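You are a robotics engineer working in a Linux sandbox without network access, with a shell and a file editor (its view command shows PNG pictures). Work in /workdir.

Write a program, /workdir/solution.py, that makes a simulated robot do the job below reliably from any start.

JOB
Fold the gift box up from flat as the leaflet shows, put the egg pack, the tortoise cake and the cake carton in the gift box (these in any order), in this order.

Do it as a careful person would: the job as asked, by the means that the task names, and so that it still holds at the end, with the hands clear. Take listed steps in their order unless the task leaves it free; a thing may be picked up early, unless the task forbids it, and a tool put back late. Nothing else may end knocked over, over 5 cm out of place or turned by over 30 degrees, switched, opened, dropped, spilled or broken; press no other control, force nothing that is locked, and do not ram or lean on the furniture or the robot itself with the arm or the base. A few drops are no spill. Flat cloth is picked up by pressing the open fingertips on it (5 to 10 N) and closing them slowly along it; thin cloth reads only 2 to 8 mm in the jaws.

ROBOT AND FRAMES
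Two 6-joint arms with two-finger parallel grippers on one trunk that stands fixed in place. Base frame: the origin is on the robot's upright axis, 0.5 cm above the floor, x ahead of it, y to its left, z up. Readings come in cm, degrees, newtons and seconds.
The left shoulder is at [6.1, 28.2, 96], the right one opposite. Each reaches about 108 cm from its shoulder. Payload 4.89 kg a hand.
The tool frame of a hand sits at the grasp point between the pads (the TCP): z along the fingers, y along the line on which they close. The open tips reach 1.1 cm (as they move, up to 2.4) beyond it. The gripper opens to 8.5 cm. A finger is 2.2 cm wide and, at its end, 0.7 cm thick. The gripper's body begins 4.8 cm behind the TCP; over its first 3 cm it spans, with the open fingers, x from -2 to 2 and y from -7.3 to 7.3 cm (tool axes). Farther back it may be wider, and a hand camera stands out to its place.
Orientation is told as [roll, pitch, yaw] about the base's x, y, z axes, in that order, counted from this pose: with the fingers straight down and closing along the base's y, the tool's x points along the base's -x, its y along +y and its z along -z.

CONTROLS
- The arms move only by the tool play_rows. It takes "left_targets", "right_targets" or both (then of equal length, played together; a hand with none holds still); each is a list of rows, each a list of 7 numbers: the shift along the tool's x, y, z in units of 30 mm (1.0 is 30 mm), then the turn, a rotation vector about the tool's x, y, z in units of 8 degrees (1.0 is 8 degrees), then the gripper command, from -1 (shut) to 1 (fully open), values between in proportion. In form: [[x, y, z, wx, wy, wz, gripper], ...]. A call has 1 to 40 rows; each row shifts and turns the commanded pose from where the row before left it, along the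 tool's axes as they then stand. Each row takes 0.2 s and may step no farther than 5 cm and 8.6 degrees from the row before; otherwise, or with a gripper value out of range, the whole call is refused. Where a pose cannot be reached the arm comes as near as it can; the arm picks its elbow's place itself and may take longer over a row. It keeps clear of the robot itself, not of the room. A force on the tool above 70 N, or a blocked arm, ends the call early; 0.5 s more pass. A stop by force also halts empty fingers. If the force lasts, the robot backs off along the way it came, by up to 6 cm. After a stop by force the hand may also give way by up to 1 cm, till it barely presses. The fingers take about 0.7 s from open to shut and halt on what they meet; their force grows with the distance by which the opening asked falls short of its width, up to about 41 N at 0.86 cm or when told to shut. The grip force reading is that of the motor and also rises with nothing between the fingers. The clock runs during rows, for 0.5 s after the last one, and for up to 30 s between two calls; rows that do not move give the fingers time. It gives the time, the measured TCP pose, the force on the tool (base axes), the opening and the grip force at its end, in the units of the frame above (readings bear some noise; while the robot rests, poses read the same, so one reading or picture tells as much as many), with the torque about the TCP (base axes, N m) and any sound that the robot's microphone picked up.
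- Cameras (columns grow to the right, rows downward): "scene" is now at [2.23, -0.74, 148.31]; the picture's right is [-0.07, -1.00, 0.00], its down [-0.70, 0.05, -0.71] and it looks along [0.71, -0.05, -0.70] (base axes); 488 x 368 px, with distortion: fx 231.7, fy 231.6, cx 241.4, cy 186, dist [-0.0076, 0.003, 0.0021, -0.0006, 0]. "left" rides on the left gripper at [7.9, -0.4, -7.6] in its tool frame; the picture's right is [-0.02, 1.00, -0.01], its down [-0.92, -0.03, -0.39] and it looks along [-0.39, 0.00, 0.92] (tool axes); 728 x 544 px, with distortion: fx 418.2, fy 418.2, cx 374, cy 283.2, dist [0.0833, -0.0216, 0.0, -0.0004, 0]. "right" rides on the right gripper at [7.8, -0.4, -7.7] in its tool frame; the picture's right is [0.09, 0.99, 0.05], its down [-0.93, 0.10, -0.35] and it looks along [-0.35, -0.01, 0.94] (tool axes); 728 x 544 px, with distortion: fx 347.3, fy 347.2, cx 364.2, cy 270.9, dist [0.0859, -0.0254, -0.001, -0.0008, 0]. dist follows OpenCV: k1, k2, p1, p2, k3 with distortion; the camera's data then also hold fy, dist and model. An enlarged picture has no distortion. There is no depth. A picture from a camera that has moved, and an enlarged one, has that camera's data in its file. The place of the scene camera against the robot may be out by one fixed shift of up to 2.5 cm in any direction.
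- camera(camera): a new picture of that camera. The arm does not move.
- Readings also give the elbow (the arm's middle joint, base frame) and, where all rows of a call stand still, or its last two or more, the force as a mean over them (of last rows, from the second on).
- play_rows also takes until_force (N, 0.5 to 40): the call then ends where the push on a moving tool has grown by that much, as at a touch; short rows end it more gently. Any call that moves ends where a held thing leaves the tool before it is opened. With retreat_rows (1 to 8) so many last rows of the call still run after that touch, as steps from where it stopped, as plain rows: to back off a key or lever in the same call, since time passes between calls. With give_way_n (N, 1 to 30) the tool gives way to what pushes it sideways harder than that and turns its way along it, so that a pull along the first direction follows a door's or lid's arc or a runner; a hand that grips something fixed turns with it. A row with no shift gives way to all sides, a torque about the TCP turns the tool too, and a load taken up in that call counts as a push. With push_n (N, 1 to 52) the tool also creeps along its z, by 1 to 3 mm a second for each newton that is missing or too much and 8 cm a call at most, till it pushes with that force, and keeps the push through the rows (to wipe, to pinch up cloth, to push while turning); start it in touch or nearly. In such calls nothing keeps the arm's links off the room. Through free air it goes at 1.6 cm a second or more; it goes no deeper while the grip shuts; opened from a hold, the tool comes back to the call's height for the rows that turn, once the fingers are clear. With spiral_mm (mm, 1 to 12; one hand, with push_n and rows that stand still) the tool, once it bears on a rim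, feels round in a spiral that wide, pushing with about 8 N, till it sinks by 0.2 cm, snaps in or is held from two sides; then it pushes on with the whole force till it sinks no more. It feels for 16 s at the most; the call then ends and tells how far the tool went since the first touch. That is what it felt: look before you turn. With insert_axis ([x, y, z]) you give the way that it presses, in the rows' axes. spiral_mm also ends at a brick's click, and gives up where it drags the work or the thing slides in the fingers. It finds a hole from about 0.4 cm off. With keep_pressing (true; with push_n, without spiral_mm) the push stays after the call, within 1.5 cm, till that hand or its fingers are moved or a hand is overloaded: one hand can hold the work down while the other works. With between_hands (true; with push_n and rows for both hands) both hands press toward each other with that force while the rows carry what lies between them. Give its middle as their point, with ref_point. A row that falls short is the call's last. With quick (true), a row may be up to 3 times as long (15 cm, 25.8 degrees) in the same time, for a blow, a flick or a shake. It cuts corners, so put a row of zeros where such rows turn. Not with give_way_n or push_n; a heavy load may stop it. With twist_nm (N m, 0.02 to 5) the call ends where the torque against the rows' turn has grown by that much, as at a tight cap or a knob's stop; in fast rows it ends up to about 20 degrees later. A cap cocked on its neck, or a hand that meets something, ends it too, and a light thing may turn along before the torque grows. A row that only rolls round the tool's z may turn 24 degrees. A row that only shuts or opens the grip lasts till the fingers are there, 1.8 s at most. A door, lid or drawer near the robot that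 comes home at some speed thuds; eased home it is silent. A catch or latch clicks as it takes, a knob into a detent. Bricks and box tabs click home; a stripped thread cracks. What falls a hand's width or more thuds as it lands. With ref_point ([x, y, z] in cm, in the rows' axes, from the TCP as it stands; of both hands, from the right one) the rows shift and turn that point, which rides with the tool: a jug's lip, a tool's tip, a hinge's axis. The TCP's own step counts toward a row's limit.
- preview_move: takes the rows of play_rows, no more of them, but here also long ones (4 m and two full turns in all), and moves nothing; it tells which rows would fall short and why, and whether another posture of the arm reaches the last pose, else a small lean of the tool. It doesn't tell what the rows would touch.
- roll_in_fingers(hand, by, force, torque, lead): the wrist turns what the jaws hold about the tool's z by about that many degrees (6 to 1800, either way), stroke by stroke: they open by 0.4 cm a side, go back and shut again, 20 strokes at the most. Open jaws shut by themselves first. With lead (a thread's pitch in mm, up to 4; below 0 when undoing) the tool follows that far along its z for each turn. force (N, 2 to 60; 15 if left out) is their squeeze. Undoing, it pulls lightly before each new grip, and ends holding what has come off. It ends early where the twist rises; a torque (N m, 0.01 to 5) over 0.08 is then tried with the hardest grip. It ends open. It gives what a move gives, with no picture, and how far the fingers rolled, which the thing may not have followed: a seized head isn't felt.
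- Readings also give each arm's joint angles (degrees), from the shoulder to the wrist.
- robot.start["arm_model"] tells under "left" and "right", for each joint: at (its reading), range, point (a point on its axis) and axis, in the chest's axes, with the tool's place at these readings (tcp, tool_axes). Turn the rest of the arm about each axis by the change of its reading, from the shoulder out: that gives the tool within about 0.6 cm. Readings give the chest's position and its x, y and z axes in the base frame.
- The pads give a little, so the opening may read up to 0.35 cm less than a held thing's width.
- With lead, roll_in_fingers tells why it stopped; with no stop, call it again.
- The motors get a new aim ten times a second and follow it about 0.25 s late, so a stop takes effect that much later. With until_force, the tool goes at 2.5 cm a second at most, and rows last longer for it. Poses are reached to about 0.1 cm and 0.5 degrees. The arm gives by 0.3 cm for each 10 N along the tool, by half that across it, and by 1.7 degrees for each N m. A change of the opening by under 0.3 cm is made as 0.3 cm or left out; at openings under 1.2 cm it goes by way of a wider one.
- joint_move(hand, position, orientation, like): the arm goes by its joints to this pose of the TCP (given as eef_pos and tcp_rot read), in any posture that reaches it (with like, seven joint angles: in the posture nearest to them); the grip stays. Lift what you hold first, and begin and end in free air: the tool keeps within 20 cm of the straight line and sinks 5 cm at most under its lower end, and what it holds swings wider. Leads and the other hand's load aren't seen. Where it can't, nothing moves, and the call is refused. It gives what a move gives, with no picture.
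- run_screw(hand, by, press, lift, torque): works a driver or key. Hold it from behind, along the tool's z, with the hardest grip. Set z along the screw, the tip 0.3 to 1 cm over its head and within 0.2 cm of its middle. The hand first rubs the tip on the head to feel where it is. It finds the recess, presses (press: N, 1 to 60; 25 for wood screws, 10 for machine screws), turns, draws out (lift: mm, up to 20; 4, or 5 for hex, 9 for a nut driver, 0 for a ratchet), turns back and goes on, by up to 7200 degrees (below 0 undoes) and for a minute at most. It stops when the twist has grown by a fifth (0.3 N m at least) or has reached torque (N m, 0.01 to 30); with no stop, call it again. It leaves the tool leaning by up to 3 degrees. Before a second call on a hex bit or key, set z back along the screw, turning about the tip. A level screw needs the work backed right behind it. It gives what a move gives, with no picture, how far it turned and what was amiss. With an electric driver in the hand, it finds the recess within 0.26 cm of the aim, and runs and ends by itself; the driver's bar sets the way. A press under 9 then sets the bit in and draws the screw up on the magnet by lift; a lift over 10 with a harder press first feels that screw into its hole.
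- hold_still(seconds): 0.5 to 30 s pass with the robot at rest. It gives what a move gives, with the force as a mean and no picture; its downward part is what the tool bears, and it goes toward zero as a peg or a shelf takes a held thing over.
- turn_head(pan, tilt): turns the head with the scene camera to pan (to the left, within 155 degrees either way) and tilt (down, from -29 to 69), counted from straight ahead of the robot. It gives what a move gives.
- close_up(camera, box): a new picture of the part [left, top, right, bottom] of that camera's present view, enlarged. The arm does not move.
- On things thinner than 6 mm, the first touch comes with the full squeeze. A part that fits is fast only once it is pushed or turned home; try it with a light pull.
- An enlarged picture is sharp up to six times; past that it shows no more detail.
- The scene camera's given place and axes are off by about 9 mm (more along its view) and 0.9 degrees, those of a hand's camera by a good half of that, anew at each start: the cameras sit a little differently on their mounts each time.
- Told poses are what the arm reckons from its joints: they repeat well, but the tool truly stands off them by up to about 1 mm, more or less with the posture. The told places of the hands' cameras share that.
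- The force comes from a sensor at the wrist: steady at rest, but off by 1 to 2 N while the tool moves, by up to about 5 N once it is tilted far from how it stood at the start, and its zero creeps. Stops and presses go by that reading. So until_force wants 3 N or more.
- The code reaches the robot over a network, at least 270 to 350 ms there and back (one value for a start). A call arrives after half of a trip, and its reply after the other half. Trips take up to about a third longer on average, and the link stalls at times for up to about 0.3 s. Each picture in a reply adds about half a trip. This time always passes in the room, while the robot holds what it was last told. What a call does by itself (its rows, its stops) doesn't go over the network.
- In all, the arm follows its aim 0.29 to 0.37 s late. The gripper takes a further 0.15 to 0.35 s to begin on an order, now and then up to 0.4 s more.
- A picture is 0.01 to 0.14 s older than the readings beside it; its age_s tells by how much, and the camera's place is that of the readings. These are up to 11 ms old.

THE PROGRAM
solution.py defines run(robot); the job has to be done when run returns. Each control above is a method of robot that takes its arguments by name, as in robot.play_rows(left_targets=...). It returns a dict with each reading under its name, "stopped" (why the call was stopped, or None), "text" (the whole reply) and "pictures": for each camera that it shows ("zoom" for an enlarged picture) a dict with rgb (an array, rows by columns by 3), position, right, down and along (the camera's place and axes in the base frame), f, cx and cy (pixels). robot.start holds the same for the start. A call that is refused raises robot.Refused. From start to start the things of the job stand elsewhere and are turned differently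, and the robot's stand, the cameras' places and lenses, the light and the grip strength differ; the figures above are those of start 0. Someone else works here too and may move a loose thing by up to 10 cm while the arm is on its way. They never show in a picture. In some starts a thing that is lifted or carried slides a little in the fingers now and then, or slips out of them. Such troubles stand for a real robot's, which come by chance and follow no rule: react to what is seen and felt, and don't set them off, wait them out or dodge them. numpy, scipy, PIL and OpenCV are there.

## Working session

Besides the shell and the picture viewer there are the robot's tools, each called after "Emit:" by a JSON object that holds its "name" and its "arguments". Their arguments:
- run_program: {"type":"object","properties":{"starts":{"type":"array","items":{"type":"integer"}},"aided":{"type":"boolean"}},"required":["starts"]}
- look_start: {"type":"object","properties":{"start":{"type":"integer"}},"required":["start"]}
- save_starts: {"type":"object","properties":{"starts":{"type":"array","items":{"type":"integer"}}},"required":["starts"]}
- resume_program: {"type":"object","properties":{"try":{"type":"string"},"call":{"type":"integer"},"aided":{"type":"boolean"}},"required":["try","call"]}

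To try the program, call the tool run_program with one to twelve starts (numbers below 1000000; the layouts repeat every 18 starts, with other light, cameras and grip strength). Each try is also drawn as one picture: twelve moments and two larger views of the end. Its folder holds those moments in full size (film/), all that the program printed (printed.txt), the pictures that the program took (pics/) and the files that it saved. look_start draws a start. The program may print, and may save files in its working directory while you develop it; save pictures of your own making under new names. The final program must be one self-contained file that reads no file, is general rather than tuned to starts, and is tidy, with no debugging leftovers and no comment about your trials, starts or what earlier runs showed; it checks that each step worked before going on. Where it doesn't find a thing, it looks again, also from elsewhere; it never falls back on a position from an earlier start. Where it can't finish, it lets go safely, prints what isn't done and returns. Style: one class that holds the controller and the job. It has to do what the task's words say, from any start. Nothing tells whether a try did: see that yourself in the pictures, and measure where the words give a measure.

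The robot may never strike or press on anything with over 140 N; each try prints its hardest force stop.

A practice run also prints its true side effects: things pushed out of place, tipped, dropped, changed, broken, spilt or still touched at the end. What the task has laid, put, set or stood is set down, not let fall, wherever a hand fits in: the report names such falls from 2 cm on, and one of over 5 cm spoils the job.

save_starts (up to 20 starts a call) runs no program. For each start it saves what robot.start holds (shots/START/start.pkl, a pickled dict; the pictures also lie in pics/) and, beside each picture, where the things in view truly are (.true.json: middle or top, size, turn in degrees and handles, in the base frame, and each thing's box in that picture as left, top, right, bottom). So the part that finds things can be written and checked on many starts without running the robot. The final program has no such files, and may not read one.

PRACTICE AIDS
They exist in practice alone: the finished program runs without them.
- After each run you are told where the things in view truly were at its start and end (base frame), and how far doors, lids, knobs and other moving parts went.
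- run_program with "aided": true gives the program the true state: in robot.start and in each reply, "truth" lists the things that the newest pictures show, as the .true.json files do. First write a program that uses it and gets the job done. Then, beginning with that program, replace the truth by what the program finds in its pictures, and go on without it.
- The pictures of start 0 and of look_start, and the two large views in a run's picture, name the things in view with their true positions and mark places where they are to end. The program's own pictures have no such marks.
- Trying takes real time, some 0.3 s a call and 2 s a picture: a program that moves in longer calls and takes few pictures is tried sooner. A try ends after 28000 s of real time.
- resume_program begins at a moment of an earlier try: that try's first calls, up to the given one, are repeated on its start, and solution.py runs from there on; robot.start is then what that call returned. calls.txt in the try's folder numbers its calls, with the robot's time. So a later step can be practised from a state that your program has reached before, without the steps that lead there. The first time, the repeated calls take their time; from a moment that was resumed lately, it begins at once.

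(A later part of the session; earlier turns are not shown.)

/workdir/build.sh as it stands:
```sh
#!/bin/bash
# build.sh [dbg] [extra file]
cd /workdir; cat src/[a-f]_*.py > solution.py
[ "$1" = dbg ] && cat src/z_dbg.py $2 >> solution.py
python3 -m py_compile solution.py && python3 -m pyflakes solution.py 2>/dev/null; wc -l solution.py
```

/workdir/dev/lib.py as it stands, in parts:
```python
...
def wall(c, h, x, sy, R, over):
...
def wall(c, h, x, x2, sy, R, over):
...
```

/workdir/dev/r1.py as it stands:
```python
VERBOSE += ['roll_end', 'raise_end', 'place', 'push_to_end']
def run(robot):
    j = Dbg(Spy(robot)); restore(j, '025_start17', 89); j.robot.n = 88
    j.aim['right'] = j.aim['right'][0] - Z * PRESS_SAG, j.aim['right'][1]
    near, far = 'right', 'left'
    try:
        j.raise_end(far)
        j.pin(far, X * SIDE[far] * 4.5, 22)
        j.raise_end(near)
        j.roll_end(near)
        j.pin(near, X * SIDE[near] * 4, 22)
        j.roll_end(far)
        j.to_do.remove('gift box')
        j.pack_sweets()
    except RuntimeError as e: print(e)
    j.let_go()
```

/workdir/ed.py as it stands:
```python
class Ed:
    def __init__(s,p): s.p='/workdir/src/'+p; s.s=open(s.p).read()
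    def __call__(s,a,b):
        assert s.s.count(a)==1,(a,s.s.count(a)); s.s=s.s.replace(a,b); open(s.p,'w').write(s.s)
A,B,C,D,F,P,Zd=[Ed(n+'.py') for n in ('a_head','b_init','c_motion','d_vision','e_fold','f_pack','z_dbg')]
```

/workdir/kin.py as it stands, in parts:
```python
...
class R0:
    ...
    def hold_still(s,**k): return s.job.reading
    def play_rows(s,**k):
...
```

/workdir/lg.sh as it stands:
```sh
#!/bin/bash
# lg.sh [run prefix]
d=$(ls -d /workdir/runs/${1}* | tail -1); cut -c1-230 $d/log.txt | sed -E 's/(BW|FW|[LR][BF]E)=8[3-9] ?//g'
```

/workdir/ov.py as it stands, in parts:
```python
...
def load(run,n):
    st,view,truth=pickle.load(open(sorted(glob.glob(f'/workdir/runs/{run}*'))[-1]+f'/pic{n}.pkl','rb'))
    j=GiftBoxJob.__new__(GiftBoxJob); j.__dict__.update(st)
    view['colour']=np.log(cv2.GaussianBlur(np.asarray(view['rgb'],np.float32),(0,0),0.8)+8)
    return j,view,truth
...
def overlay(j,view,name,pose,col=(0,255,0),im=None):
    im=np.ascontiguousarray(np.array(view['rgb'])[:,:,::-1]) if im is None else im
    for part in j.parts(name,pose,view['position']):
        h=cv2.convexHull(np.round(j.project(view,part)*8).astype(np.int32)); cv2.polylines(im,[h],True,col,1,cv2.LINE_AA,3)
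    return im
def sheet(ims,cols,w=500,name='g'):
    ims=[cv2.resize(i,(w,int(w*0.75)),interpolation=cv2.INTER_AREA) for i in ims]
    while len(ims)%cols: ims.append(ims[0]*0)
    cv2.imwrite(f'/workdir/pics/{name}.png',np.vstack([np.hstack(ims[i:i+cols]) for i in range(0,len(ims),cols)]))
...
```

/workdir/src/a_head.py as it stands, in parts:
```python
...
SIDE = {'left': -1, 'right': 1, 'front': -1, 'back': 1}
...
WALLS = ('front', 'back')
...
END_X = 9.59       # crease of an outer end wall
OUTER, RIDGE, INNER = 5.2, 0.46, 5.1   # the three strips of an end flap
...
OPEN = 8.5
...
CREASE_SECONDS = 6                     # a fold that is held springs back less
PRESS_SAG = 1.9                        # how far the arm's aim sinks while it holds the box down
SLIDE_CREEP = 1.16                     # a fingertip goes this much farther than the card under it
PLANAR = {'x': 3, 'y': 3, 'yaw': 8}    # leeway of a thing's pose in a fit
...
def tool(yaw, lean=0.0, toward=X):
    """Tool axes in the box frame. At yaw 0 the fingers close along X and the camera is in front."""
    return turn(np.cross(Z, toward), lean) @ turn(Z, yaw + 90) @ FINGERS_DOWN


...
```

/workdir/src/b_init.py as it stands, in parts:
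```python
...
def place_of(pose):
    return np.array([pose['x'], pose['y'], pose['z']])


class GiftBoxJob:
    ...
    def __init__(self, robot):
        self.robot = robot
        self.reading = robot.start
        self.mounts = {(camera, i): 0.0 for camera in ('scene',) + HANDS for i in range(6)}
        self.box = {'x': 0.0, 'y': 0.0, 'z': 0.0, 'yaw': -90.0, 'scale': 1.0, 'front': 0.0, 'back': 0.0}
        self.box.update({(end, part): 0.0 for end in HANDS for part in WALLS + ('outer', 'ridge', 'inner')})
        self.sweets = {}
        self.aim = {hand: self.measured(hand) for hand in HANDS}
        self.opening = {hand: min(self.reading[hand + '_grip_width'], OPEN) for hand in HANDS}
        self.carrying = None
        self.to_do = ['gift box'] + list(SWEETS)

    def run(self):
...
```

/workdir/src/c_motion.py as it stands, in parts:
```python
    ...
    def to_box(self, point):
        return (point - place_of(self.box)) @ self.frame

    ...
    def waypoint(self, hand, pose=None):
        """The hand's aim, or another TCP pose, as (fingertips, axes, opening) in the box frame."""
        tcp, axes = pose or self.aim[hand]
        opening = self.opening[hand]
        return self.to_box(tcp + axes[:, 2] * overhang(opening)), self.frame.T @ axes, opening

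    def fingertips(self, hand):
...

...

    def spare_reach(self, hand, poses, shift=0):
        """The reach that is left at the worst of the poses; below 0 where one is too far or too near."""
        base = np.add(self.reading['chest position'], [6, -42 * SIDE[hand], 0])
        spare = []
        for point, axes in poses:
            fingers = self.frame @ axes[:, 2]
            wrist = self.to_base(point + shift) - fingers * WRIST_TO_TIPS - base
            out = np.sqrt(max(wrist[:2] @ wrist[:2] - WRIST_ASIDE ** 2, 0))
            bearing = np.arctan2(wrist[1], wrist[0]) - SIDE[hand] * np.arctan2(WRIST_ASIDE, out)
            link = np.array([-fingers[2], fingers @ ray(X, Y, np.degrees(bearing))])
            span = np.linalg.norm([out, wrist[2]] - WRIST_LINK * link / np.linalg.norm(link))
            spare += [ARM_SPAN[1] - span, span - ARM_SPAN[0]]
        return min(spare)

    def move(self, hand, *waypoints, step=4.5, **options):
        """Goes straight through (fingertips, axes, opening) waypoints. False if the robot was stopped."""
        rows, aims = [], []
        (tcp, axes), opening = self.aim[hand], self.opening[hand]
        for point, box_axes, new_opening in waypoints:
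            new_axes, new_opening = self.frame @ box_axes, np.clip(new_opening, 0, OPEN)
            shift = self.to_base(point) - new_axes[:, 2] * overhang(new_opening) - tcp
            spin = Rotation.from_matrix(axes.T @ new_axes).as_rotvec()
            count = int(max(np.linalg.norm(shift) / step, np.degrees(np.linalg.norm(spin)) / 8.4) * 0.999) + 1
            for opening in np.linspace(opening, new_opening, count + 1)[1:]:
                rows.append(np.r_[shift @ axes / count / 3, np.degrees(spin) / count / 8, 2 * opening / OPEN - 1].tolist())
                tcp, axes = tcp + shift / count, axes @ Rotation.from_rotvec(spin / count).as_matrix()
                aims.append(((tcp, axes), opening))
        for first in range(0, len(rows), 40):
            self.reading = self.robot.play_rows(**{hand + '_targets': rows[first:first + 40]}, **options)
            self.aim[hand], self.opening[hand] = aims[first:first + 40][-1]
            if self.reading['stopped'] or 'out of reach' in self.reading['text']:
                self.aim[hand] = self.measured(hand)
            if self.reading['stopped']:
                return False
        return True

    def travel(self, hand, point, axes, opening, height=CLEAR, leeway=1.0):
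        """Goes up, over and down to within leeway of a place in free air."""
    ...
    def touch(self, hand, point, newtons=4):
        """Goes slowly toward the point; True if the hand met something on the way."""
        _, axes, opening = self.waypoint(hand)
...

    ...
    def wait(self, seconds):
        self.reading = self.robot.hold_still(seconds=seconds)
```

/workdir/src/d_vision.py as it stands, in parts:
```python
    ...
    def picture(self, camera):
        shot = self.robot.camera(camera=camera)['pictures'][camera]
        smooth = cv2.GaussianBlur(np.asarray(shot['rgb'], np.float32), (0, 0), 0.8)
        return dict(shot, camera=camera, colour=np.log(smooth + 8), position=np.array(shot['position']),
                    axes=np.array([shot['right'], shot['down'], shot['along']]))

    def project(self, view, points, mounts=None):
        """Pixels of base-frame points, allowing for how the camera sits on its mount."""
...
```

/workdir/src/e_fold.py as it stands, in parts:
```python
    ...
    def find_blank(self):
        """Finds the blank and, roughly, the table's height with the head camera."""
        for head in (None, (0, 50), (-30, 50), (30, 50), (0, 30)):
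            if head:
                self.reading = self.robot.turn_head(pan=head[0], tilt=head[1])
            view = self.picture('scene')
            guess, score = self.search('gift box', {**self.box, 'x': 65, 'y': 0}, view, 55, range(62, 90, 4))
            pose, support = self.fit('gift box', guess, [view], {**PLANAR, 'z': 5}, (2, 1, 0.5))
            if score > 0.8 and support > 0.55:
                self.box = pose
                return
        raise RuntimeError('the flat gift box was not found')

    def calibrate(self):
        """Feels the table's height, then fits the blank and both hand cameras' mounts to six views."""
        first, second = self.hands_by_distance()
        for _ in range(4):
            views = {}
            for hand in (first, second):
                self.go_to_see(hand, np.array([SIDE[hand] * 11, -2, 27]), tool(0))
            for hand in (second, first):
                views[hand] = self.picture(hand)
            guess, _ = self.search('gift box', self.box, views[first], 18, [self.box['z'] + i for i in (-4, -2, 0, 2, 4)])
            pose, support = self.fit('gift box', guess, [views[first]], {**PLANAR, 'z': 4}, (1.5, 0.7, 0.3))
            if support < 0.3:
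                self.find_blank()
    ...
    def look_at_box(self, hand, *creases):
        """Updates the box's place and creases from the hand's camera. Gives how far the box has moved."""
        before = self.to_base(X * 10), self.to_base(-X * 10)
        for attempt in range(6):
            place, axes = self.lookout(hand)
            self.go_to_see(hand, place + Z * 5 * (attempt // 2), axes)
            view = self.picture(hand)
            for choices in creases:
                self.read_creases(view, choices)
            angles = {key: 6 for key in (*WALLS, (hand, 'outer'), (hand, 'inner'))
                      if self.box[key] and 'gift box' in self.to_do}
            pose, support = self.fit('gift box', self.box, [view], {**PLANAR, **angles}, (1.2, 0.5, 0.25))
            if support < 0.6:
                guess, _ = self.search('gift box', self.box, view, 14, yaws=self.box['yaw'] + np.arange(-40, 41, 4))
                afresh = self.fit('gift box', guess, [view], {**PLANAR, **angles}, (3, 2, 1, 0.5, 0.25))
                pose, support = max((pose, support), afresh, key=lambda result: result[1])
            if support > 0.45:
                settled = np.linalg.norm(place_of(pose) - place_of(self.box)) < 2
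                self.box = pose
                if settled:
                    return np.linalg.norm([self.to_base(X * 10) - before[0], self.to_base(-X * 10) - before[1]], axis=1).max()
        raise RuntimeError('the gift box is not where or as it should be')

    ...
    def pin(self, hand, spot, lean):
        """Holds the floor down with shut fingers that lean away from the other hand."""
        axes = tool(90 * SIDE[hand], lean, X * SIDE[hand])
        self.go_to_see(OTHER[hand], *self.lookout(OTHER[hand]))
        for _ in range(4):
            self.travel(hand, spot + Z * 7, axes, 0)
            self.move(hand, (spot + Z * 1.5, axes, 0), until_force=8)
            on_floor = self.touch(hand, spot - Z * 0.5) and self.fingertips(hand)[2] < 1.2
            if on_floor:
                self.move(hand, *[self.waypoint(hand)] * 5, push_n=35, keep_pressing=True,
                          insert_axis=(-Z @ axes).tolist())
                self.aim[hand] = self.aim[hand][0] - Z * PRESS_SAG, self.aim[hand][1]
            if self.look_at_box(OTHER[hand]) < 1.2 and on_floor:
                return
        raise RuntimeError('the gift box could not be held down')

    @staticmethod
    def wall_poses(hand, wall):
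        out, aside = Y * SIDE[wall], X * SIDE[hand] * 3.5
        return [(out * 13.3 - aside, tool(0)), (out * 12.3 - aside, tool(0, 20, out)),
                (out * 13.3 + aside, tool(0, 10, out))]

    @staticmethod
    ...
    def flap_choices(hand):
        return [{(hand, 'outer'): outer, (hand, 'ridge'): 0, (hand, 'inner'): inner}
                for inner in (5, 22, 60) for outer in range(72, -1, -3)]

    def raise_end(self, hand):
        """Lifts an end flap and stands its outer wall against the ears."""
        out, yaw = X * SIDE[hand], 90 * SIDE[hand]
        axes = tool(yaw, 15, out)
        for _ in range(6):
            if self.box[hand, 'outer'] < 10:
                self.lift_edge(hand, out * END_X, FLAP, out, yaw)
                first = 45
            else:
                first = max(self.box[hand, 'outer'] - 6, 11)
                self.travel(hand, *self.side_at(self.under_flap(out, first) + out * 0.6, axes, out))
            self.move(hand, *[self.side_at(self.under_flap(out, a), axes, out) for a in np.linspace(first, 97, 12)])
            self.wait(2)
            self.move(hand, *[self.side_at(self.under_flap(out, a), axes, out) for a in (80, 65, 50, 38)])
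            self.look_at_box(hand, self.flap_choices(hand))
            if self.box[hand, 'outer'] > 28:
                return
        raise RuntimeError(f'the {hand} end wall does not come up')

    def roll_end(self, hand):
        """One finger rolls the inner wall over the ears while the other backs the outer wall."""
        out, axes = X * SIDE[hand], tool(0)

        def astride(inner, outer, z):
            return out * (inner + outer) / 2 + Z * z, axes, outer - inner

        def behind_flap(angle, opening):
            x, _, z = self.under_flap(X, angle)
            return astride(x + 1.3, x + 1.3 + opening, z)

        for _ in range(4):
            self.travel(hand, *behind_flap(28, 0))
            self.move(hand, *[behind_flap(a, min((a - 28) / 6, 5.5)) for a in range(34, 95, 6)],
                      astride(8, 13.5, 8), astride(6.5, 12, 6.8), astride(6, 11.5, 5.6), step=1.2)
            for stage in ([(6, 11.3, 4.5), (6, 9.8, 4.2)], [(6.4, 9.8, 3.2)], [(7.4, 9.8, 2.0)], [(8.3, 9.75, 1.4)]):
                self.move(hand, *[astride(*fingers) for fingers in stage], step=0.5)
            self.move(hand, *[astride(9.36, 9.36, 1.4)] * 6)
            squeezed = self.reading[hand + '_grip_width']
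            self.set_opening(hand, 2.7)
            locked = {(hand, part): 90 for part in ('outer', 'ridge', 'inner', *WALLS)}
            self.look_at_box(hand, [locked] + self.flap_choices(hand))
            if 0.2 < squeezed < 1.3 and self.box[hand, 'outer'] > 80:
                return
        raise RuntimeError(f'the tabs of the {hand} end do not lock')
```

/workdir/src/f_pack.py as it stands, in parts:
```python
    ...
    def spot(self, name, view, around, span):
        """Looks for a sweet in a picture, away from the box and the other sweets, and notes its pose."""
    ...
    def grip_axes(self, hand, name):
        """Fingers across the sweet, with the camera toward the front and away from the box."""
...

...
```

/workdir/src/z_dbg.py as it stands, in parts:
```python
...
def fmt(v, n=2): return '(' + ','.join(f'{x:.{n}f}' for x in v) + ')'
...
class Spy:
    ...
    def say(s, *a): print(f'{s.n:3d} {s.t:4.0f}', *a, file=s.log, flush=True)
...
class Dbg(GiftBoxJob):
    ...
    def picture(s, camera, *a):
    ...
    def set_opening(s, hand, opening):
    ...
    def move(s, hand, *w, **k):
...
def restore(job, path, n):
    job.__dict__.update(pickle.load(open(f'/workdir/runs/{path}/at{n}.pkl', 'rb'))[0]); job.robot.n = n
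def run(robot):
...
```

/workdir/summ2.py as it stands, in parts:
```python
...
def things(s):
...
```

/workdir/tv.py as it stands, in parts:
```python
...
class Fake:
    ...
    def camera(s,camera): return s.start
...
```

View /workdir/pics/g.png

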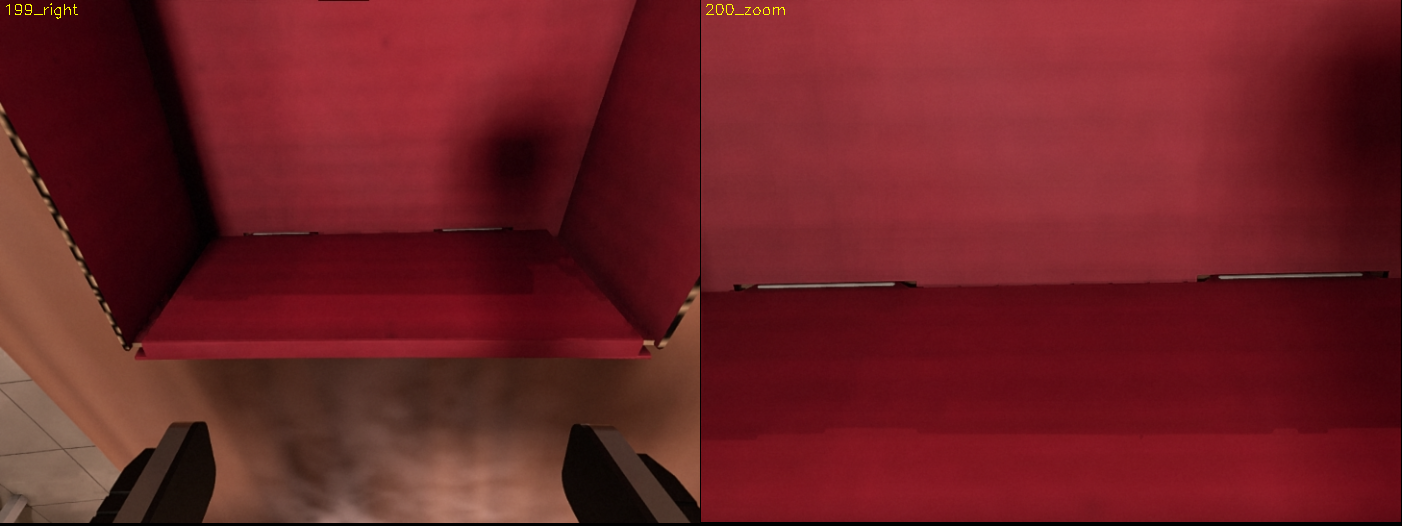

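```bash
cd /workdir && python3 - <<'E'
from ed import *
i=F.s.index("        for _ in range(4):\n            self.travel(hand, *behind_flap(28, 0))")
F(F.s[i:],'''        clicks, top = self.heard['click'], END_X - RIDGE / 2
        self.travel(hand, *behind_flap(28, 0))
        self.move(hand, *[behind_flap(a, min((a - 28) / 6, 5.5)) for a in range(34, 95, 6)],
                  astride(8, 13.5, 8), astride(6.5, 12, 6.8), astride(6, 11.5, 5.6), step=1.2)
        rolled = self.move(hand, astride(6, 11.3, 4.5), astride(6, 9.8, 4.2), astride(6.4, 9.8, 3.2),
                           astride(7.4, 9.8, 2.0), astride(7.9, 9.75, 1.95), step=0.4, until_force=15)
        for z in (2.1, 1.7, 2.5, 2.1) if rolled else ():
            self.move(hand, *[astride(top, top, z)] * 5, step=0.3)
            doubled = 0.3 < self.reading[hand + '_grip_width'] < 0.95
            if doubled:
                self.move(hand, astride(top, top, z - 0.5), step=0.2)
            self.set_opening(hand, 3)
            if doubled:
                self.travel(hand, out * top + Z * (OUTER + 1), tool(90 * SIDE[hand]), 0, height=7.5)
                if self.touch(hand, out * top + Z * OUTER):
                    self.move(hand, *[self.waypoint(hand)] * 5, push_n=15)
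                if self.heard['click'] > clicks:
                    self.box.update({(hand, part): 90 for part in ('outer', 'ridge', 'inner', *WALLS)})
                    return
                self.travel(hand, *astride(top - 1.5, top + 1.5, z), height=7.5)
        raise RuntimeError(f'the tabs of the {hand} end do not lock')
''')
F('"""One finger rolls the inner wall over the ears while the other backs the outer wall."""','"""One finger rolls the inner wall in while the other backs the outer wall; a press clicks the tabs home."""')
F("for inner in (5, 22, 60)","for inner in (8, 22)")
F("if self.box[key] and 'gift box' in self.to_do}","if self.box[key] not in (0, 90) and 'gift box' in self.to_do}")
F('''                self.aim[hand] = self.aim[hand][0] - Z * PRESS_SAG, self.aim[hand][1]
''','')
F('''    @staticmethod
    def flap_choices(hand):
        return [{(hand, 'outer'): outer, (hand, 'ridge'): 0, (hand, 'inner'): inner}
                for inner in (8, 22) for outer in range(72, -1, -3)]

''','')
F("self.look_at_box(hand, self.flap_choices(hand))","""self.look_at_box(hand, [{(hand, 'outer'): outer, (hand, 'inner'): inner}
                                    for inner in (8, 22) for outer in range(72, -1, -3)])""")
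F("self.reading = self.robot.turn_head(pan=head[0], tilt=head[1])","self.robot.turn_head(pan=head[0], tilt=head[1])")
A("PRESS_SAG = 1.9                        # how far the arm's aim sinks while it holds the box down\n","ARM_GIVE = 0.05                        # how far the arm's aim sinks for each newton of a push\n")
B("        self.carrying = None\n","        self.carrying = None\n        self.heard = {'click': 0, 'thud': 0}\n")
C('''            self.reading = self.robot.play_rows(**{hand + '_targets': rows[first:first + 40]}, **options)
            self.aim[hand], self.opening[hand] = aims[first:first + 40][-1]
''','''            self.reading = self.listen(self.robot.play_rows(**{hand + '_targets': rows[first:first + 40]}, **options))
            self.aim[hand], self.opening[hand] = aims[first:first + 40][-1]
''')
C("aims.append(((tcp, axes), opening))","aims.append(((tcp - Z * ARM_GIVE * options.get('push_n', 0), axes), opening))")
C("self.reading = self.robot.hold_still(seconds=seconds)","self.reading = self.listen(self.robot.hold_still(seconds=seconds))")
C('''    def spare_reach(''','''    def listen(self, reply):
        for sound in self.heard:
            self.heard[sound] += str(reply.get('heard')).count(sound)
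        return reply

    def spare_reach(''')
D("self.robot.camera(camera=camera)['pictures']","self.listen(self.robot.camera(camera=camera))['pictures']")
Zd("job.robot.n = n","job.robot.n = n")
E
sed -i 's/PRESS_SAG/1.9/' dev/r1.py; ./build.sh dbg dev/r1.py
```

```text
948 solution.py
```

Emit:
{"name": "resume_program", "arguments": {"try": "025_start17", "call": 88, "aided": true}}

```text
start 17: the program ran to its end; ended at 585 s after 154 calls; force stops 0; side effects: month kueh broken; picture: runs/030_start17/film.png
truly, at the start (base frame, cm): gift box middle [59.8, -19.8, 74.4], turned -83.0 degrees; egg pack middle [66.4, 16.6, 77.4], turned -122.0 degrees; gift box inside top [60.2, -19.8, 74.5], turned -83.0 degrees; tortoise cake middle [56.6, 16.1, 76.0], turned 60.0 degrees; cake carton middle [47.8, 18.0, 76.8], turned -171.0 degrees; sweets tray middle [57.0, 17.0, 75.0], turned -100.0 degrees; gift box front wall middle [51.0, -21.0, 74.4], turned to 0.0 degrees (shut 90.0, open 0.0); gift box right front ear middle [52.7, -33.0, 74.4], turned to 0.0 degrees (shut 90.0, open 0.0); gift box right outer wall middle [61.4, -31.9, 74.4], turned to 0.0 degrees (shut 90.0, open 0.0); gift box right wall top middle [61.8, -34.7, 74.4], turned to 0.0 degrees (shut 90.0, open 0.0); gift box right inner wall middle [62.1, -37.5, 74.4], turned to 0.0 degrees (shut 90.0, open 0.0); gift box left front ear middle [49.6, -8.9, 74.4], turned to 0.0 degrees (shut 90.0, open 0.0); gift box left inner wall middle [57.5, -2.1, 74.4], turned to 0.0 degrees (shut 90.0, open 0.0); gift box left outer wall middle [58.3, -7.7, 74.4], turned to 0.0 degrees (shut 90.0, open 0.0); gift box back wall middle [68.7, -18.7, 74.4], turned to 0.0 degrees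 (shut 90.0, open 0.0); gift box right back ear middle [70.1, -30.7, 74.4], turned to 0.0 degrees (shut 90.0, open 0.0)
truly, at the end (base frame, cm): gift box middle [60.7, -21.2, 74.4], turned -83.0 degrees; egg pack middle [59.6, -15.1, 77.2], turned 11.0 degrees; gift box inside top [61.1, -21.1, 74.5], turned -83.0 degrees; tortoise cake middle [60.8, -21.4, 75.7], turned 63.0 degrees; cake carton middle [61.3, -27.6, 76.5], turned -173.0 degrees; gift box right wall top middle [61.9, -30.5, 79.6], turned to 88.6 degrees (shut 90.0, open 0.0); gift box left wall top middle [59.5, -11.9, 79.6], turned to 88.5 degrees (shut 90.0, open 0.0); gift box back wall middle [67.0, -20.4, 77.0], turned to 89.3 degrees (shut 90.0, open 0.0); gift box front wall middle [54.3, -22.0, 77.0], turned to 89.3 degrees (shut 90.0, open 0.0); gift box right outer wall middle [61.9, -30.7, 77.0], turned to 89.5 degrees (shut 90.0, open 0.0); gift box right inner wall middle [61.8, -30.2, 77.1], turned to 90.7 degrees (shut 90.0, open 0.0); gift box left inner wall middle [59.5, -12.2, 77.1], turned to 90.7 degrees (shut 90.0, open 0.0); gift box left outer wall middle [59.4, -11.7, 77.0], turned to 89.5 degrees (shut 90.0, open 0.0); gift box left back ear middle [63.0, -11.4, 76.9], turned to 89.6 degrees (shut 90.0, open 0.0); gift box left front ear middle [55.9, -12.4, 76.9], turned to 89.6 degrees (shut 90.0, open 0.0); gift box leaflet middle [89.2, -10.4, 87.6], turned -74.0 degrees
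truly, parts that move: gift box front wall turns from 90 (shut) to 0 (open) degrees: 0 at the start, 0 to 89.3 on the way, 89.3 at the end; gift box right front ear turns from 90 (shut) to 0 (open) degrees: 0 at the start, 0 to 95.4 on the way, 89.6 at the end; gift box right outer wall turns from 90 (shut) to 0 (open) degrees: 0 at the start, 0 to 90.9 on the way, 89.5 at the end; gift box right wall top turns from 90 (shut) to 0 (open) degrees: 0 at the start, 0 to 101.2 on the way, 88.6 at the end; gift box right inner wall turns from 90 (shut) to 0 (open) degrees: 0 at the start, 0 to 105.3 on the way, 90.7 at the end; gift box left front ear turns from 90 (shut) to 0 (open) degrees: 0 at the start, 0 to 90 on the way, 89.6 at the end; gift box left inner wall turns from 90 (shut) to 0 (open) degrees: 0 at the start, -0.6 to 105.9 on the way, 90.7 at the end; gift box left outer wall turns from 90 (shut) to 0 (open) degrees: 0 at the start, 0 to 90.5 on the way, 89.5 at the end
```

```bash
cd /workdir; ./lg.sh | grep -v "wait@" | head -190
```

```text
 95  245 lift_edge@88 left -> 0.5 | LIW=-1 LWT=4 
 96  248        mv (-9.3,-0.0,8.7) w 0.0 20.3 F (-1,0,-0) LIW=-1 LWT=4 
 98  253        mv (-19.1,-0.1,4.6) w 0.0 20.2 F (-1,0,-0) LIW=-1 LWT=4 
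100  255      fit gift box left err=(-0.01,0.01,0.02) yaw+0.4 q=0.87 front=86.03 back=85.67 inner=4.22
106  268 lift_edge@100 left -> 1.4 | LIW=10 LOW=24 LWT=18 
107  272        mv (-9.4,0.0,8.6) w 0.0 14.7 F (-2,1,0) LBE=90 LFE=90 LIW=7 LOW=90 LWT=14 
109  276        mv (-19.2,-0.0,4.6) w 0.0 19.0 F (-1,0,0) LIW=2 LOW=48 LWT=7 
111  279      fit gift box left err=(-0.06,0.09,0.02) yaw+0.5 q=0.85 front=84.86 back=85.72 outer=48.18 inner=10.80
111  279 raise_end@88 left -> None | LIW=2 LOW=48 LWT=7 
117  295 !! off left pin aim (-4.6,0.0,-1.1) by (0.0,-0.0,1.7) F (-7,-7,36)
119  297      fit gift box right err=(-0.01,0.08,0.02) yaw-0.8 q=0.97 front=84.67 back=85.37
119  297 pin@111 left -> None | LIW=2 LOW=42 LWT=7 
126  311 lift_edge@119 right -> 1.0 | LIW=2 LOW=42 LWT=7 RIW=4 RWT=2
127  315        mv (9.3,0.0,8.6) w 0.0 20.5 F (-0,-1,1) LIW=2 LOW=41 LWT=7 RIW=4 RWT=2
129  319        mv (19.1,-0.0,4.6) w 0.0 20.0 F (-0,-1,1) LIW=2 LOW=41 LWT=8 RIW=4 RWT=2
131  322      fit gift box right err=(0.07,0.04,0.02) yaw+0.2 q=0.98 front=84.67 back=85.61 inner=6.32
139  337 lift_edge@131 right -> 1.7 | LIW=2 LOW=41 LWT=8 RIW=16 ROW=24 RWT=14
140  340        mv (9.3,-0.1,8.7) w 0.0 14.8 F (1,-0,1) LIW=2 LOW=41 LWT=8 RBE=90 RFE=90 RIW=12 ROW=89 RWT=10
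142  345        mv (19.1,-0.1,4.6) w 0.0 19.9 F (-0,-1,1) LIW=3 LOW=41 LWT=8 RBE=90 RIW=7 ROW=47 RWT=5
144  348      fit gift box right err=(0.06,0.09,0.02) yaw+0.2 q=0.99 front=84.07 back=85.39 outer=48.03 inner=12.40
144  348 raise_end@119 right -> None | LIW=3 LOW=41 LWT=8 RIW=7 ROW=47 RWT=5
146  357        mv (8.8,-0.1,5.6) w 5.56 0.0 F (0,0,1) LIW=3 LOW=41 LWT=8 RBE=95 RFE=95 RIW=20 ROW=91 RWT=68
147  360        mv (8.8,-0.0,2.0) w 1.77 0.7 F (-1,-0,2) LIW=3 LOW=41 LWT=8 RBE=90 RFE=90 RIW=59 ROW=89 RWT=101
148  363        mv (9.4,-0.1,2.2) w 0.65 12.9 F (-1,0,2) LIW=3 LOW=41 LWT=8 RBE=90 RFE=90 RIW=105 ROW=90 RWT=75
149  364        mv (9.3,-0.1,2.2) w 0.65 24.2 F (-0,-2,13) LIW=3 LOW=41 LWT=8 RBE=90 RFE=90 RIW=105 ROW=90 RWT=75
150  367      grip (0.65, 24.2) ask 3.00 3.04 0.0 tips (9.34,-0.07,1.60)
152  373 !! heard click, click
153  375        mv (9.4,-0.1,5.4) w 0.0 15.4 F (-0,-5,14) LIW=3 LOW=41 LWT=8 RBE=90 RFE=90 RIW=91 ROW=90 RWT=89
153  375 !! off right roll_end aim (9.4,-0.1,4.6) by (-0.0,0.0,0.7) F (-0,-5,14)
153  375 roll_end@144 right -> None | LIW=3 LOW=41 LWT=8 RBE=90 RFE=90 RIW=91 ROW=90 RWT=89
158  388 !! off right pin aim (4.0,0.1,-1.2) by (0.0,0.0,1.7) F (-2,-7,35)
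160  390      fit gift box left err=(-0.08,0.06,0.02) yaw+0.4 q=0.87 front=86.79 back=87.62 outer=42.43 inner=8.57
160  390 pin@153 right -> None | LIW=2 LOW=41 LWT=7 RBE=90 RFE=90 RIW=91 ROW=89 RWT=89
162  400        mv (-8.7,0.1,5.5) w 5.53 0.2 F (0,-1,1) LBE=90 LFE=90 LIW=12 LOW=90 LWT=78 RBE=90 RFE=90 RIW=91 ROW=89 RWT=89
163  404        mv (-8.8,0.0,1.8) w 1.84 1.3 F (1,0,0) LBE=90 LFE=90 LIW=58 LOW=90 LWT=102 RBE=90 RFE=90 RIW=91 ROW=89 RWT=89
164  406        mv (-9.3,0.1,2.0) w 0.65 24.7 F (0,-2,2) LBE=90 LFE=90 LIW=106 LOW=90 LWT=74 RBE=90 RFE=90 RIW=91 ROW=89 RWT=89
165  407        mv (-9.3,0.1,2.0) w 0.65 24.5 F (-2,-4,12) LBE=90 LFE=90 LIW=106 LOW=90 LWT=74 RBE=90 RFE=90 RIW=91 ROW=89 RWT=89
166  410      grip (0.65, 24.5) ask 3.00 3.04 0.1 tips (-9.38,0.06,1.44)
169  417 !! heard click, click
169  417 roll_end@160 left -> None | LBE=90 LFE=90 LIW=91 LOW=90 LWT=88 RBE=90 RFE=90 RIW=91 ROW=90 RWT=89
174  427      search cake carton 0.97
174  427      fit cake carton left err=(9.72,15.37,-0.03) yaw-15.0 q=0.44 scale=0.86
174  427      search egg pack 1.46
174  427      fit egg pack left err=(0.07,-0.18,-0.03) yaw+0.4 q=1.00 scale=0.97
174  427      search tortoise cake 1.59
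174  427      fit tortoise cake left err=(-0.04,0.16,-0.03) yaw-54.7 q=1.00 scale=0.91
176  436      search cake carton 1.15
176  436      fit cake carton left err=(-0.06,0.07,-0.03) yaw-0.8 q=1.00 scale=0.96
176  436      search egg pack 0.93
176  436      fit egg pack left err=(-1.49,-9.60,-0.03) yaw+7.7 q=0.44 scale=1.01
176  436      search tortoise cake 1.59
176  436      fit tortoise cake left err=(0.13,0.05,-0.03) yaw-50.5 q=1.00 scale=0.92
178  444      search cake carton 1.15
178  444      fit cake carton left err=(-0.11,0.08,-0.03) yaw-0.6 q=0.94 scale=0.97
181  451      grip (6.21, 0.1) ask 4.35 4.76 15.8 tips (-40.44,-7.54,1.91)
181  451 pick@176 left cake carton -> True | egg(-36.5,10.5,0.5)y141t0 tor(-37.2,0.7,0.5)y143t0 cak(-40.3,-7.7,0.5)y91t0
182  456        mv (3.8,-0.0,8.4) w 4.76 13.4 F (-1,1,-1) 
184  458      fit gift box right err=(0.22,0.10,0.02) yaw+0.4 q=0.50 
184  458      search gift box 0.95
184  458      fit gift box right err=(0.22,0.07,0.02) yaw+0.7 q=0.49 
185  460        mv (3.8,-0.0,8.4) w 4.76 13.8 F (-0,1,-1) 
186  464        mv (3.8,0.0,1.7) w 4.76 13.5 F (-0,1,0) 
187  466      grip (4.76, 13.5) ask 5.65 5.71 0.1 tips (3.79,0.01,1.69)
188  467        mv (3.8,-0.0,9.0) w 5.71 0.0 F (-1,0,-1) 
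190  475        mv (-0.4,-0.0,0.6) w 2.01 0.1 F (-1,1,0) 
191  478        mv (2.9,-0.0,0.5) w 2.01 0.1 F (-1,1,-0) 
192  480        mv (2.1,-0.0,8.5) w 2.01 0.0 F (-1,0,-1) 
192  480 push_to_end@188 left cake carton -> None | egg(-36.8,10.5,0.5)y141t0 tor(-37.5,0.7,0.5)y143t0 cak(6.4,-0.3,0.2)y90t0
192  480 place@181 left cake carton -> True | egg(-36.8,10.5,0.5)y141t0 tor(-37.5,0.7,0.5)y143t0 cak(6.4,-0.3,0.2)y90t0
194  483      search egg pack 1.48
194  483      fit egg pack left err=(-0.14,0.18,-0.03) yaw+0.1 q=0.99 scale=0.97
197  491      grip (6.12, 0.0) ask 4.33 4.73 13.6 tips (-36.84,10.79,1.52)
197  491 pick@192 left egg pack -> True | egg(-36.6,10.7,0.5)y141t0 tor(-37.5,0.7,0.5)y143t0 cak(6.4,-0.3,0.2)y90t0
198  495        mv (-3.9,-0.0,8.0) w 4.73 13.5 F (-2,1,-1) 
200  497      fit gift box right err=(0.29,0.06,0.02) yaw+0.3 q=0.47 
200  497      search gift box 1.34
200  497      fit gift box right err=(1.72,0.12,0.02) yaw-0.1 q=0.33 
201  499        mv (-3.8,0.0,8.1) w 4.73 13.8 F (-1,1,-1) 
202  503        mv (-3.8,0.0,1.2) w 4.73 13.4 F (-0,1,0) 
203  505      grip (4.73, 13.4) ask 5.63 5.68 0.1 tips (-3.84,0.01,1.12)
204  506        mv (-3.8,0.0,9.0) w 5.68 0.1 F (-1,1,-1) 
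206  514        mv (0.4,-0.0,0.5) w 1.96 0.0 F (-1,1,0) 
207  516        mv (-2.9,-0.0,0.5) w 1.96 0.3 F (0,0,0) 
208  518        mv (-2.1,-0.1,8.5) w 1.96 0.0 F (-0,1,-0) 
208  518 push_to_end@204 left egg pack -> None | egg(-6.5,-0.4,0.2)y94t0 tor(-37.8,0.6,0.5)y143t0 cak(6.1,-0.3,0.2)y90t0
208  518 place@197 left egg pack -> True | egg(-6.5,-0.4,0.2)y94t0 tor(-37.8,0.6,0.5)y143t0 cak(6.1,-0.3,0.2)y90t0
210  521      search tortoise cake 1.64
210  521      fit tortoise cake left err=(-0.05,0.04,-0.03) yaw-50.6 q=0.89 scale=0.92
213  530      grip (6.12, 0.1) ask 3.78 3.88 8.3 tips (-37.87,0.77,0.81)
213  530 pick@208 left tortoise cake -> True | egg(-6.5,-0.4,0.2)y94t0 tor(-37.9,0.7,0.4)y144t0 cak(6.1,-0.3,0.2)y90t0
214  531 !! STOP stopped in row 5 (left hand): the held thing left the tool; the commanded pose is now the measured one
214  531        mv (-34.8,0.6,7.3) w 3.81 0.1 F (-1,1,-1) 
215  533      grip (3.81, 0.1) ask 5.58 5.59 0.1 tips (-34.80,0.61,7.24)
216  534        mv (-34.8,0.7,9.0) w 5.59 0.0 F (-1,1,-0) 
216  534 place@213 left tortoise cake -> False | egg(-6.5,-0.4,0.2)y94t0 tor(-41.4,2.4,0.5)y147t0 cak(6.1,-0.3,0.2)y90t0
218  536      search tortoise cake 1.50
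218  536      fit tortoise cake left err=(-0.02,-0.00,-0.03) yaw-59.3 q=0.68 scale=0.89
220  539      search tortoise cake 1.57
220  539      fit tortoise cake left err=(-0.06,0.03,-0.03) yaw-54.6 q=0.87 scale=0.88
223  546      grip (5.88, 0.1) ask 3.56 3.64 7.0 tips (-41.40,2.41,0.83)
223  546 pick@216 left tortoise cake -> True | egg(-6.5,-0.4,0.2)y94t0 tor(-41.4,2.4,0.5)y147t0 cak(6.1,-0.3,0.2)y90t0
224  548 !! STOP stopped in row 4 (left hand): the held thing left the tool; the commanded pose is now the measured one
224  548        mv (-40.2,2.4,7.3) w 3.55 0.1 F (-1,1,-1) 
225  550      grip (3.55, 0.1) ask 5.36 5.36 0.1 tips (-40.21,2.39,7.26)
226  551        mv (-40.2,2.4,9.0) w 5.36 0.1 F (-1,1,-1) 
226  551 place@223 left tortoise cake -> False | egg(-6.5,-0.4,0.2)y94t0 tor(-41.8,1.9,0.5)y147t0 cak(6.1,-0.3,0.2)y90t0
228  553      search tortoise cake 1.43
228  553      fit tortoise cake left err=(-0.09,0.01,-0.03) yaw-53.2 q=0.72 scale=0.86
231  561      grip (5.71, 0.1) ask 3.45 3.55 0.2 tips (-41.82,1.94,0.81)
232  563      grip (3.55, 0.2) ask 5.05 5.08 0.1 tips (-41.83,1.95,0.80)
233  566      grip (5.08, 0.1) ask 3.20 3.4 7.1 tips (-41.80,1.96,0.83)
233  566 pick@226 left tortoise cake -> True | egg(-6.5,-0.4,0.2)y94t0 tor(-41.9,1.9,0.5)y146t0 cak(6.1,-0.3,0.2)y90t0
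234  571        mv (-0.1,0.1,7.3) w 3.43 6.5 F (-1,0,-0) 
236  572      fit gift box right err=(0.25,0.05,0.02) yaw+0.3 q=0.57 
236  572      search gift box 0.97
236  572      fit gift box right err=(0.39,0.04,0.02) yaw+1.0 q=0.48 
237  574        mv (-0.0,0.1,7.3) w 3.43 6.0 F (-1,1,-1) 
238  578        mv (-0.0,0.0,1.0) w 3.43 5.7 F (-1,1,-0) 
239  580      grip (3.43, 5.7) ask 5.25 5.24 0.0 tips (0.02,0.04,0.97)
240  582        mv (-0.0,0.1,9.1) w 5.24 0.0 F (-1,1,-1) 
240  582 place@233 left tortoise cake -> True | egg(-6.4,-0.4,0.2)y94t0 tor(-0.0,0.0,0.2)y146t0 cak(6.2,-0.3,0.2)y90t0
240  582 pack_sweets@169 -> None | LBE=90 LFE=90 LIW=91 LOW=90 LWT=88 RBE=90 RFE=90 RIW=91 ROW=90 RWT=89
```

```bash
cd /workdir && grep -h -A1 "^tortoise" runs/02[12]*/printed.txt | cut -c1-200; python3 - <<'E'
from summ2 import things
for s in range(18):
    t=things(s); print(s,[t[n]['size'] for n in ('tortoise cake','cake carton','egg pack')])
print(things(17)['tortoise cake'])
from ov import *
ims=[]
for n in (210,220,228):
    j,v,t=load('030',n); c=j.project(v,np.array(t['tortoise cake']['centre'])).astype(int)
    ims.append(np.array(v['rgb'])[max(c[1]-90,0):c[1]+90,c[0]-120:c[0]+120,::-1])
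for n in (184,200,236):
    j,v,t=load('030',n); ims.append(overlay(j,v,'gift box',j.box))
sheet(ims,3)
E
```

```text
tortoise cake 5.2 5.51 (5.53, 0.0) 5.53 0.0 [0.4, 0.74, 0.04]
tortoise cake 5.2 5.2 (5.24, 0.1) 5.24 0.0 [0.4, 0.76, 0.05]
tortoise cake 5.2 4.89 (4.91, 0.0) 4.91 0.0 [0.39, 0.76, 0.02]
tortoise cake 5.2 4.58 (4.67, 0.6) 4.67 1.1 [0.37, 0.68, 0.05]
[] STOP in row 1 (left hand): the held thing left the tool; the commanded p | l p=(-16.09,56.55,2.90) F=(-0.5,0.0,0.2) w=5.2
tortoise cake 5.2 4.27 (5.2, 0.4) 5.24 0.0 [0.02, 0.38, 0.88]
tortoise cake 5.2 3.96 (3.81, 0.0) 4.11 2.8 [0.38, 0.75, 0.08]
   <> box=(19.8,59.8,0.1) yaw=-83.0 tilt=0 LIW=0 LWT=0 LOW=0 LBE=0 LFE=0 FW=0 RFE=0 ROW=0 BW=0 RWT=0 
0 [[5.8, 5.8, 2.6], [7.0, 4.6, 3.7], [9.9, 5.1, 5.7]]
1 [[5.6, 5.6, 2.6], [8.0, 5.4, 3.8], [10.1, 5.2, 5.2]]
2 [[5.7, 5.7, 2.4], [8.0, 5.3, 3.9], [10.3, 5.2, 5.5]]
3 [[5.9, 5.9, 2.5], [7.2, 4.8, 3.7], [9.8, 5.0, 5.9]]
4 [[5.2, 5.2, 2.6], [7.3, 4.9, 3.7], [9.3, 4.7, 5.5]]
5 [[5.3, 5.3, 2.6], [7.6, 5.1, 3.9], [9.4, 4.8, 5.8]]
6 [[5.5, 5.5, 2.4], [7.4, 4.9, 3.5], [9.3, 4.8, 5.7]]
7 [[5.4, 5.4, 2.8], [7.9, 5.2, 3.6], [9.7, 4.9, 5.2]]
8 [[5.7, 5.7, 2.5], [7.6, 5.1, 3.8], [9.1, 4.6, 5.5]]
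9 [[5.2, 5.2, 2.5], [7.3, 4.9, 3.5], [9.4, 4.8, 5.5]]
10 [[5.3, 5.3, 2.7], [7.4, 4.9, 3.9], [9.1, 4.6, 5.3]]
11 [[5.7, 5.7, 2.5], [7.0, 4.6, 3.9], [10.1, 5.1, 5.2]]
12 [[5.5, 5.5, 2.7], [8.0, 5.3, 3.8], [9.4, 4.8, 5.9]]
13 [[6.0, 6.0, 2.4], [7.5, 5.0, 3.5], [9.8, 5.0, 5.7]]
14 [[6.0, 6.0, 2.8], [6.9, 4.6, 3.5], [10.1, 5.1, 5.4]]
15 [[5.3, 5.3, 2.7], [6.9, 4.6, 3.6], [10.3, 5.3, 5.9]]
16 [[6.0, 6.0, 2.5], [7.4, 4.9, 3.9], [10.5, 5.4, 5.4]]
17 [[5.2, 5.2, 2.4], [7.4, 4.9, 4.0], [9.6, 4.9, 5.3]]
{'name': 'tortoise cake', 'centre': [56.6, 16.1, 76.0], 'size': [5.2, 5.2, 2.4], 'yaw': 60.0, 'tilt': 0, 'foot_top_z': [74.8, 77.2]}
```

View /workdir/pics/g.png

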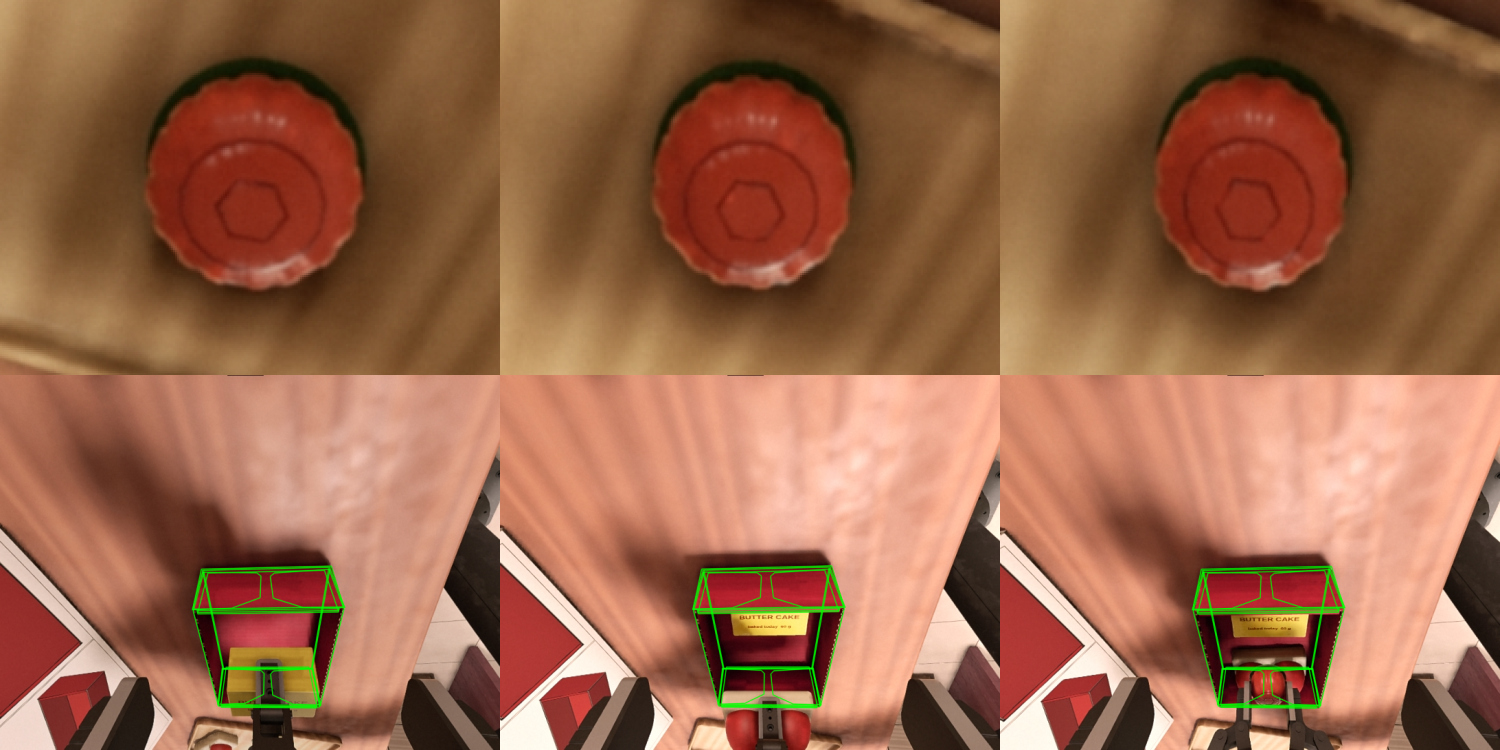

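```bash
cd /workdir && sed -n '207,212p' runs/030_start17/calls.txt | tr '\n' ';'; cat > dev/r2.py <<'E'
def run(robot):
    j = Dbg(Spy(robot)); restore(j, '030_start17', 208); h = 'left'; name = 'tortoise cake'
    axes = j.grip_axes(h, name)
    def st(tag): j.robot.say(tag, j.reading['left_grip_width'], j.reading['left_grasp_force'], j.reading.get('left_mean force'), fmt(j.fingertips(h)), j.things().split()[1])
    for sq in (0.25, 0.4, 0.55, 0.7):
        before = place_of(j.sweets[name])
        j.travel(h, j.to_box(before) + Z * 9.5, axes, OPEN); j.spot(name, j.picture(h), before, 4)
        foot = j.to_box(place_of(j.sweets[name])); w = 5.2 * j.sweets[name]['scale']; p = foot + Z * 0.35
        j.move(h, (p, axes, w + 1.3)); j.set_opening(h, w + 0.3)
        j.set_opening(h, w - sq); st(f'sq {sq} w {w:.2f}')
        for _ in range(3): j.wait(1); st('  held')
        j.picture(h)
        j.move(h, (p + Z * 1.5, axes, w - sq), step=0.4); j.wait(1); st('  up')
        j.move(h, (p + Z * 1.5 + X * 2, axes, w - sq), (p + Z * 1.5 - X * 2, axes, w - sq), (p + Z * 1.5, axes, w - sq), step=2.5); j.wait(1); st('  shaken')
        j.move(h, (p, axes, w - sq), step=0.4); j.set_opening(h, w + 1.3)
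    j.travel(h, j.to_box(before) + Z * 9.5, axes, OPEN); j.spot(name, j.picture(h), before, 4)
E
./build.sh dbg dev/r2.py
```

```text
207 516.3 s play_rows;208 518.2 s play_rows;209 521.3 s play_rows;210 521.7 s camera;211 524.1 s play_rows;212 527.8 s play_rows;948 solution.py
```

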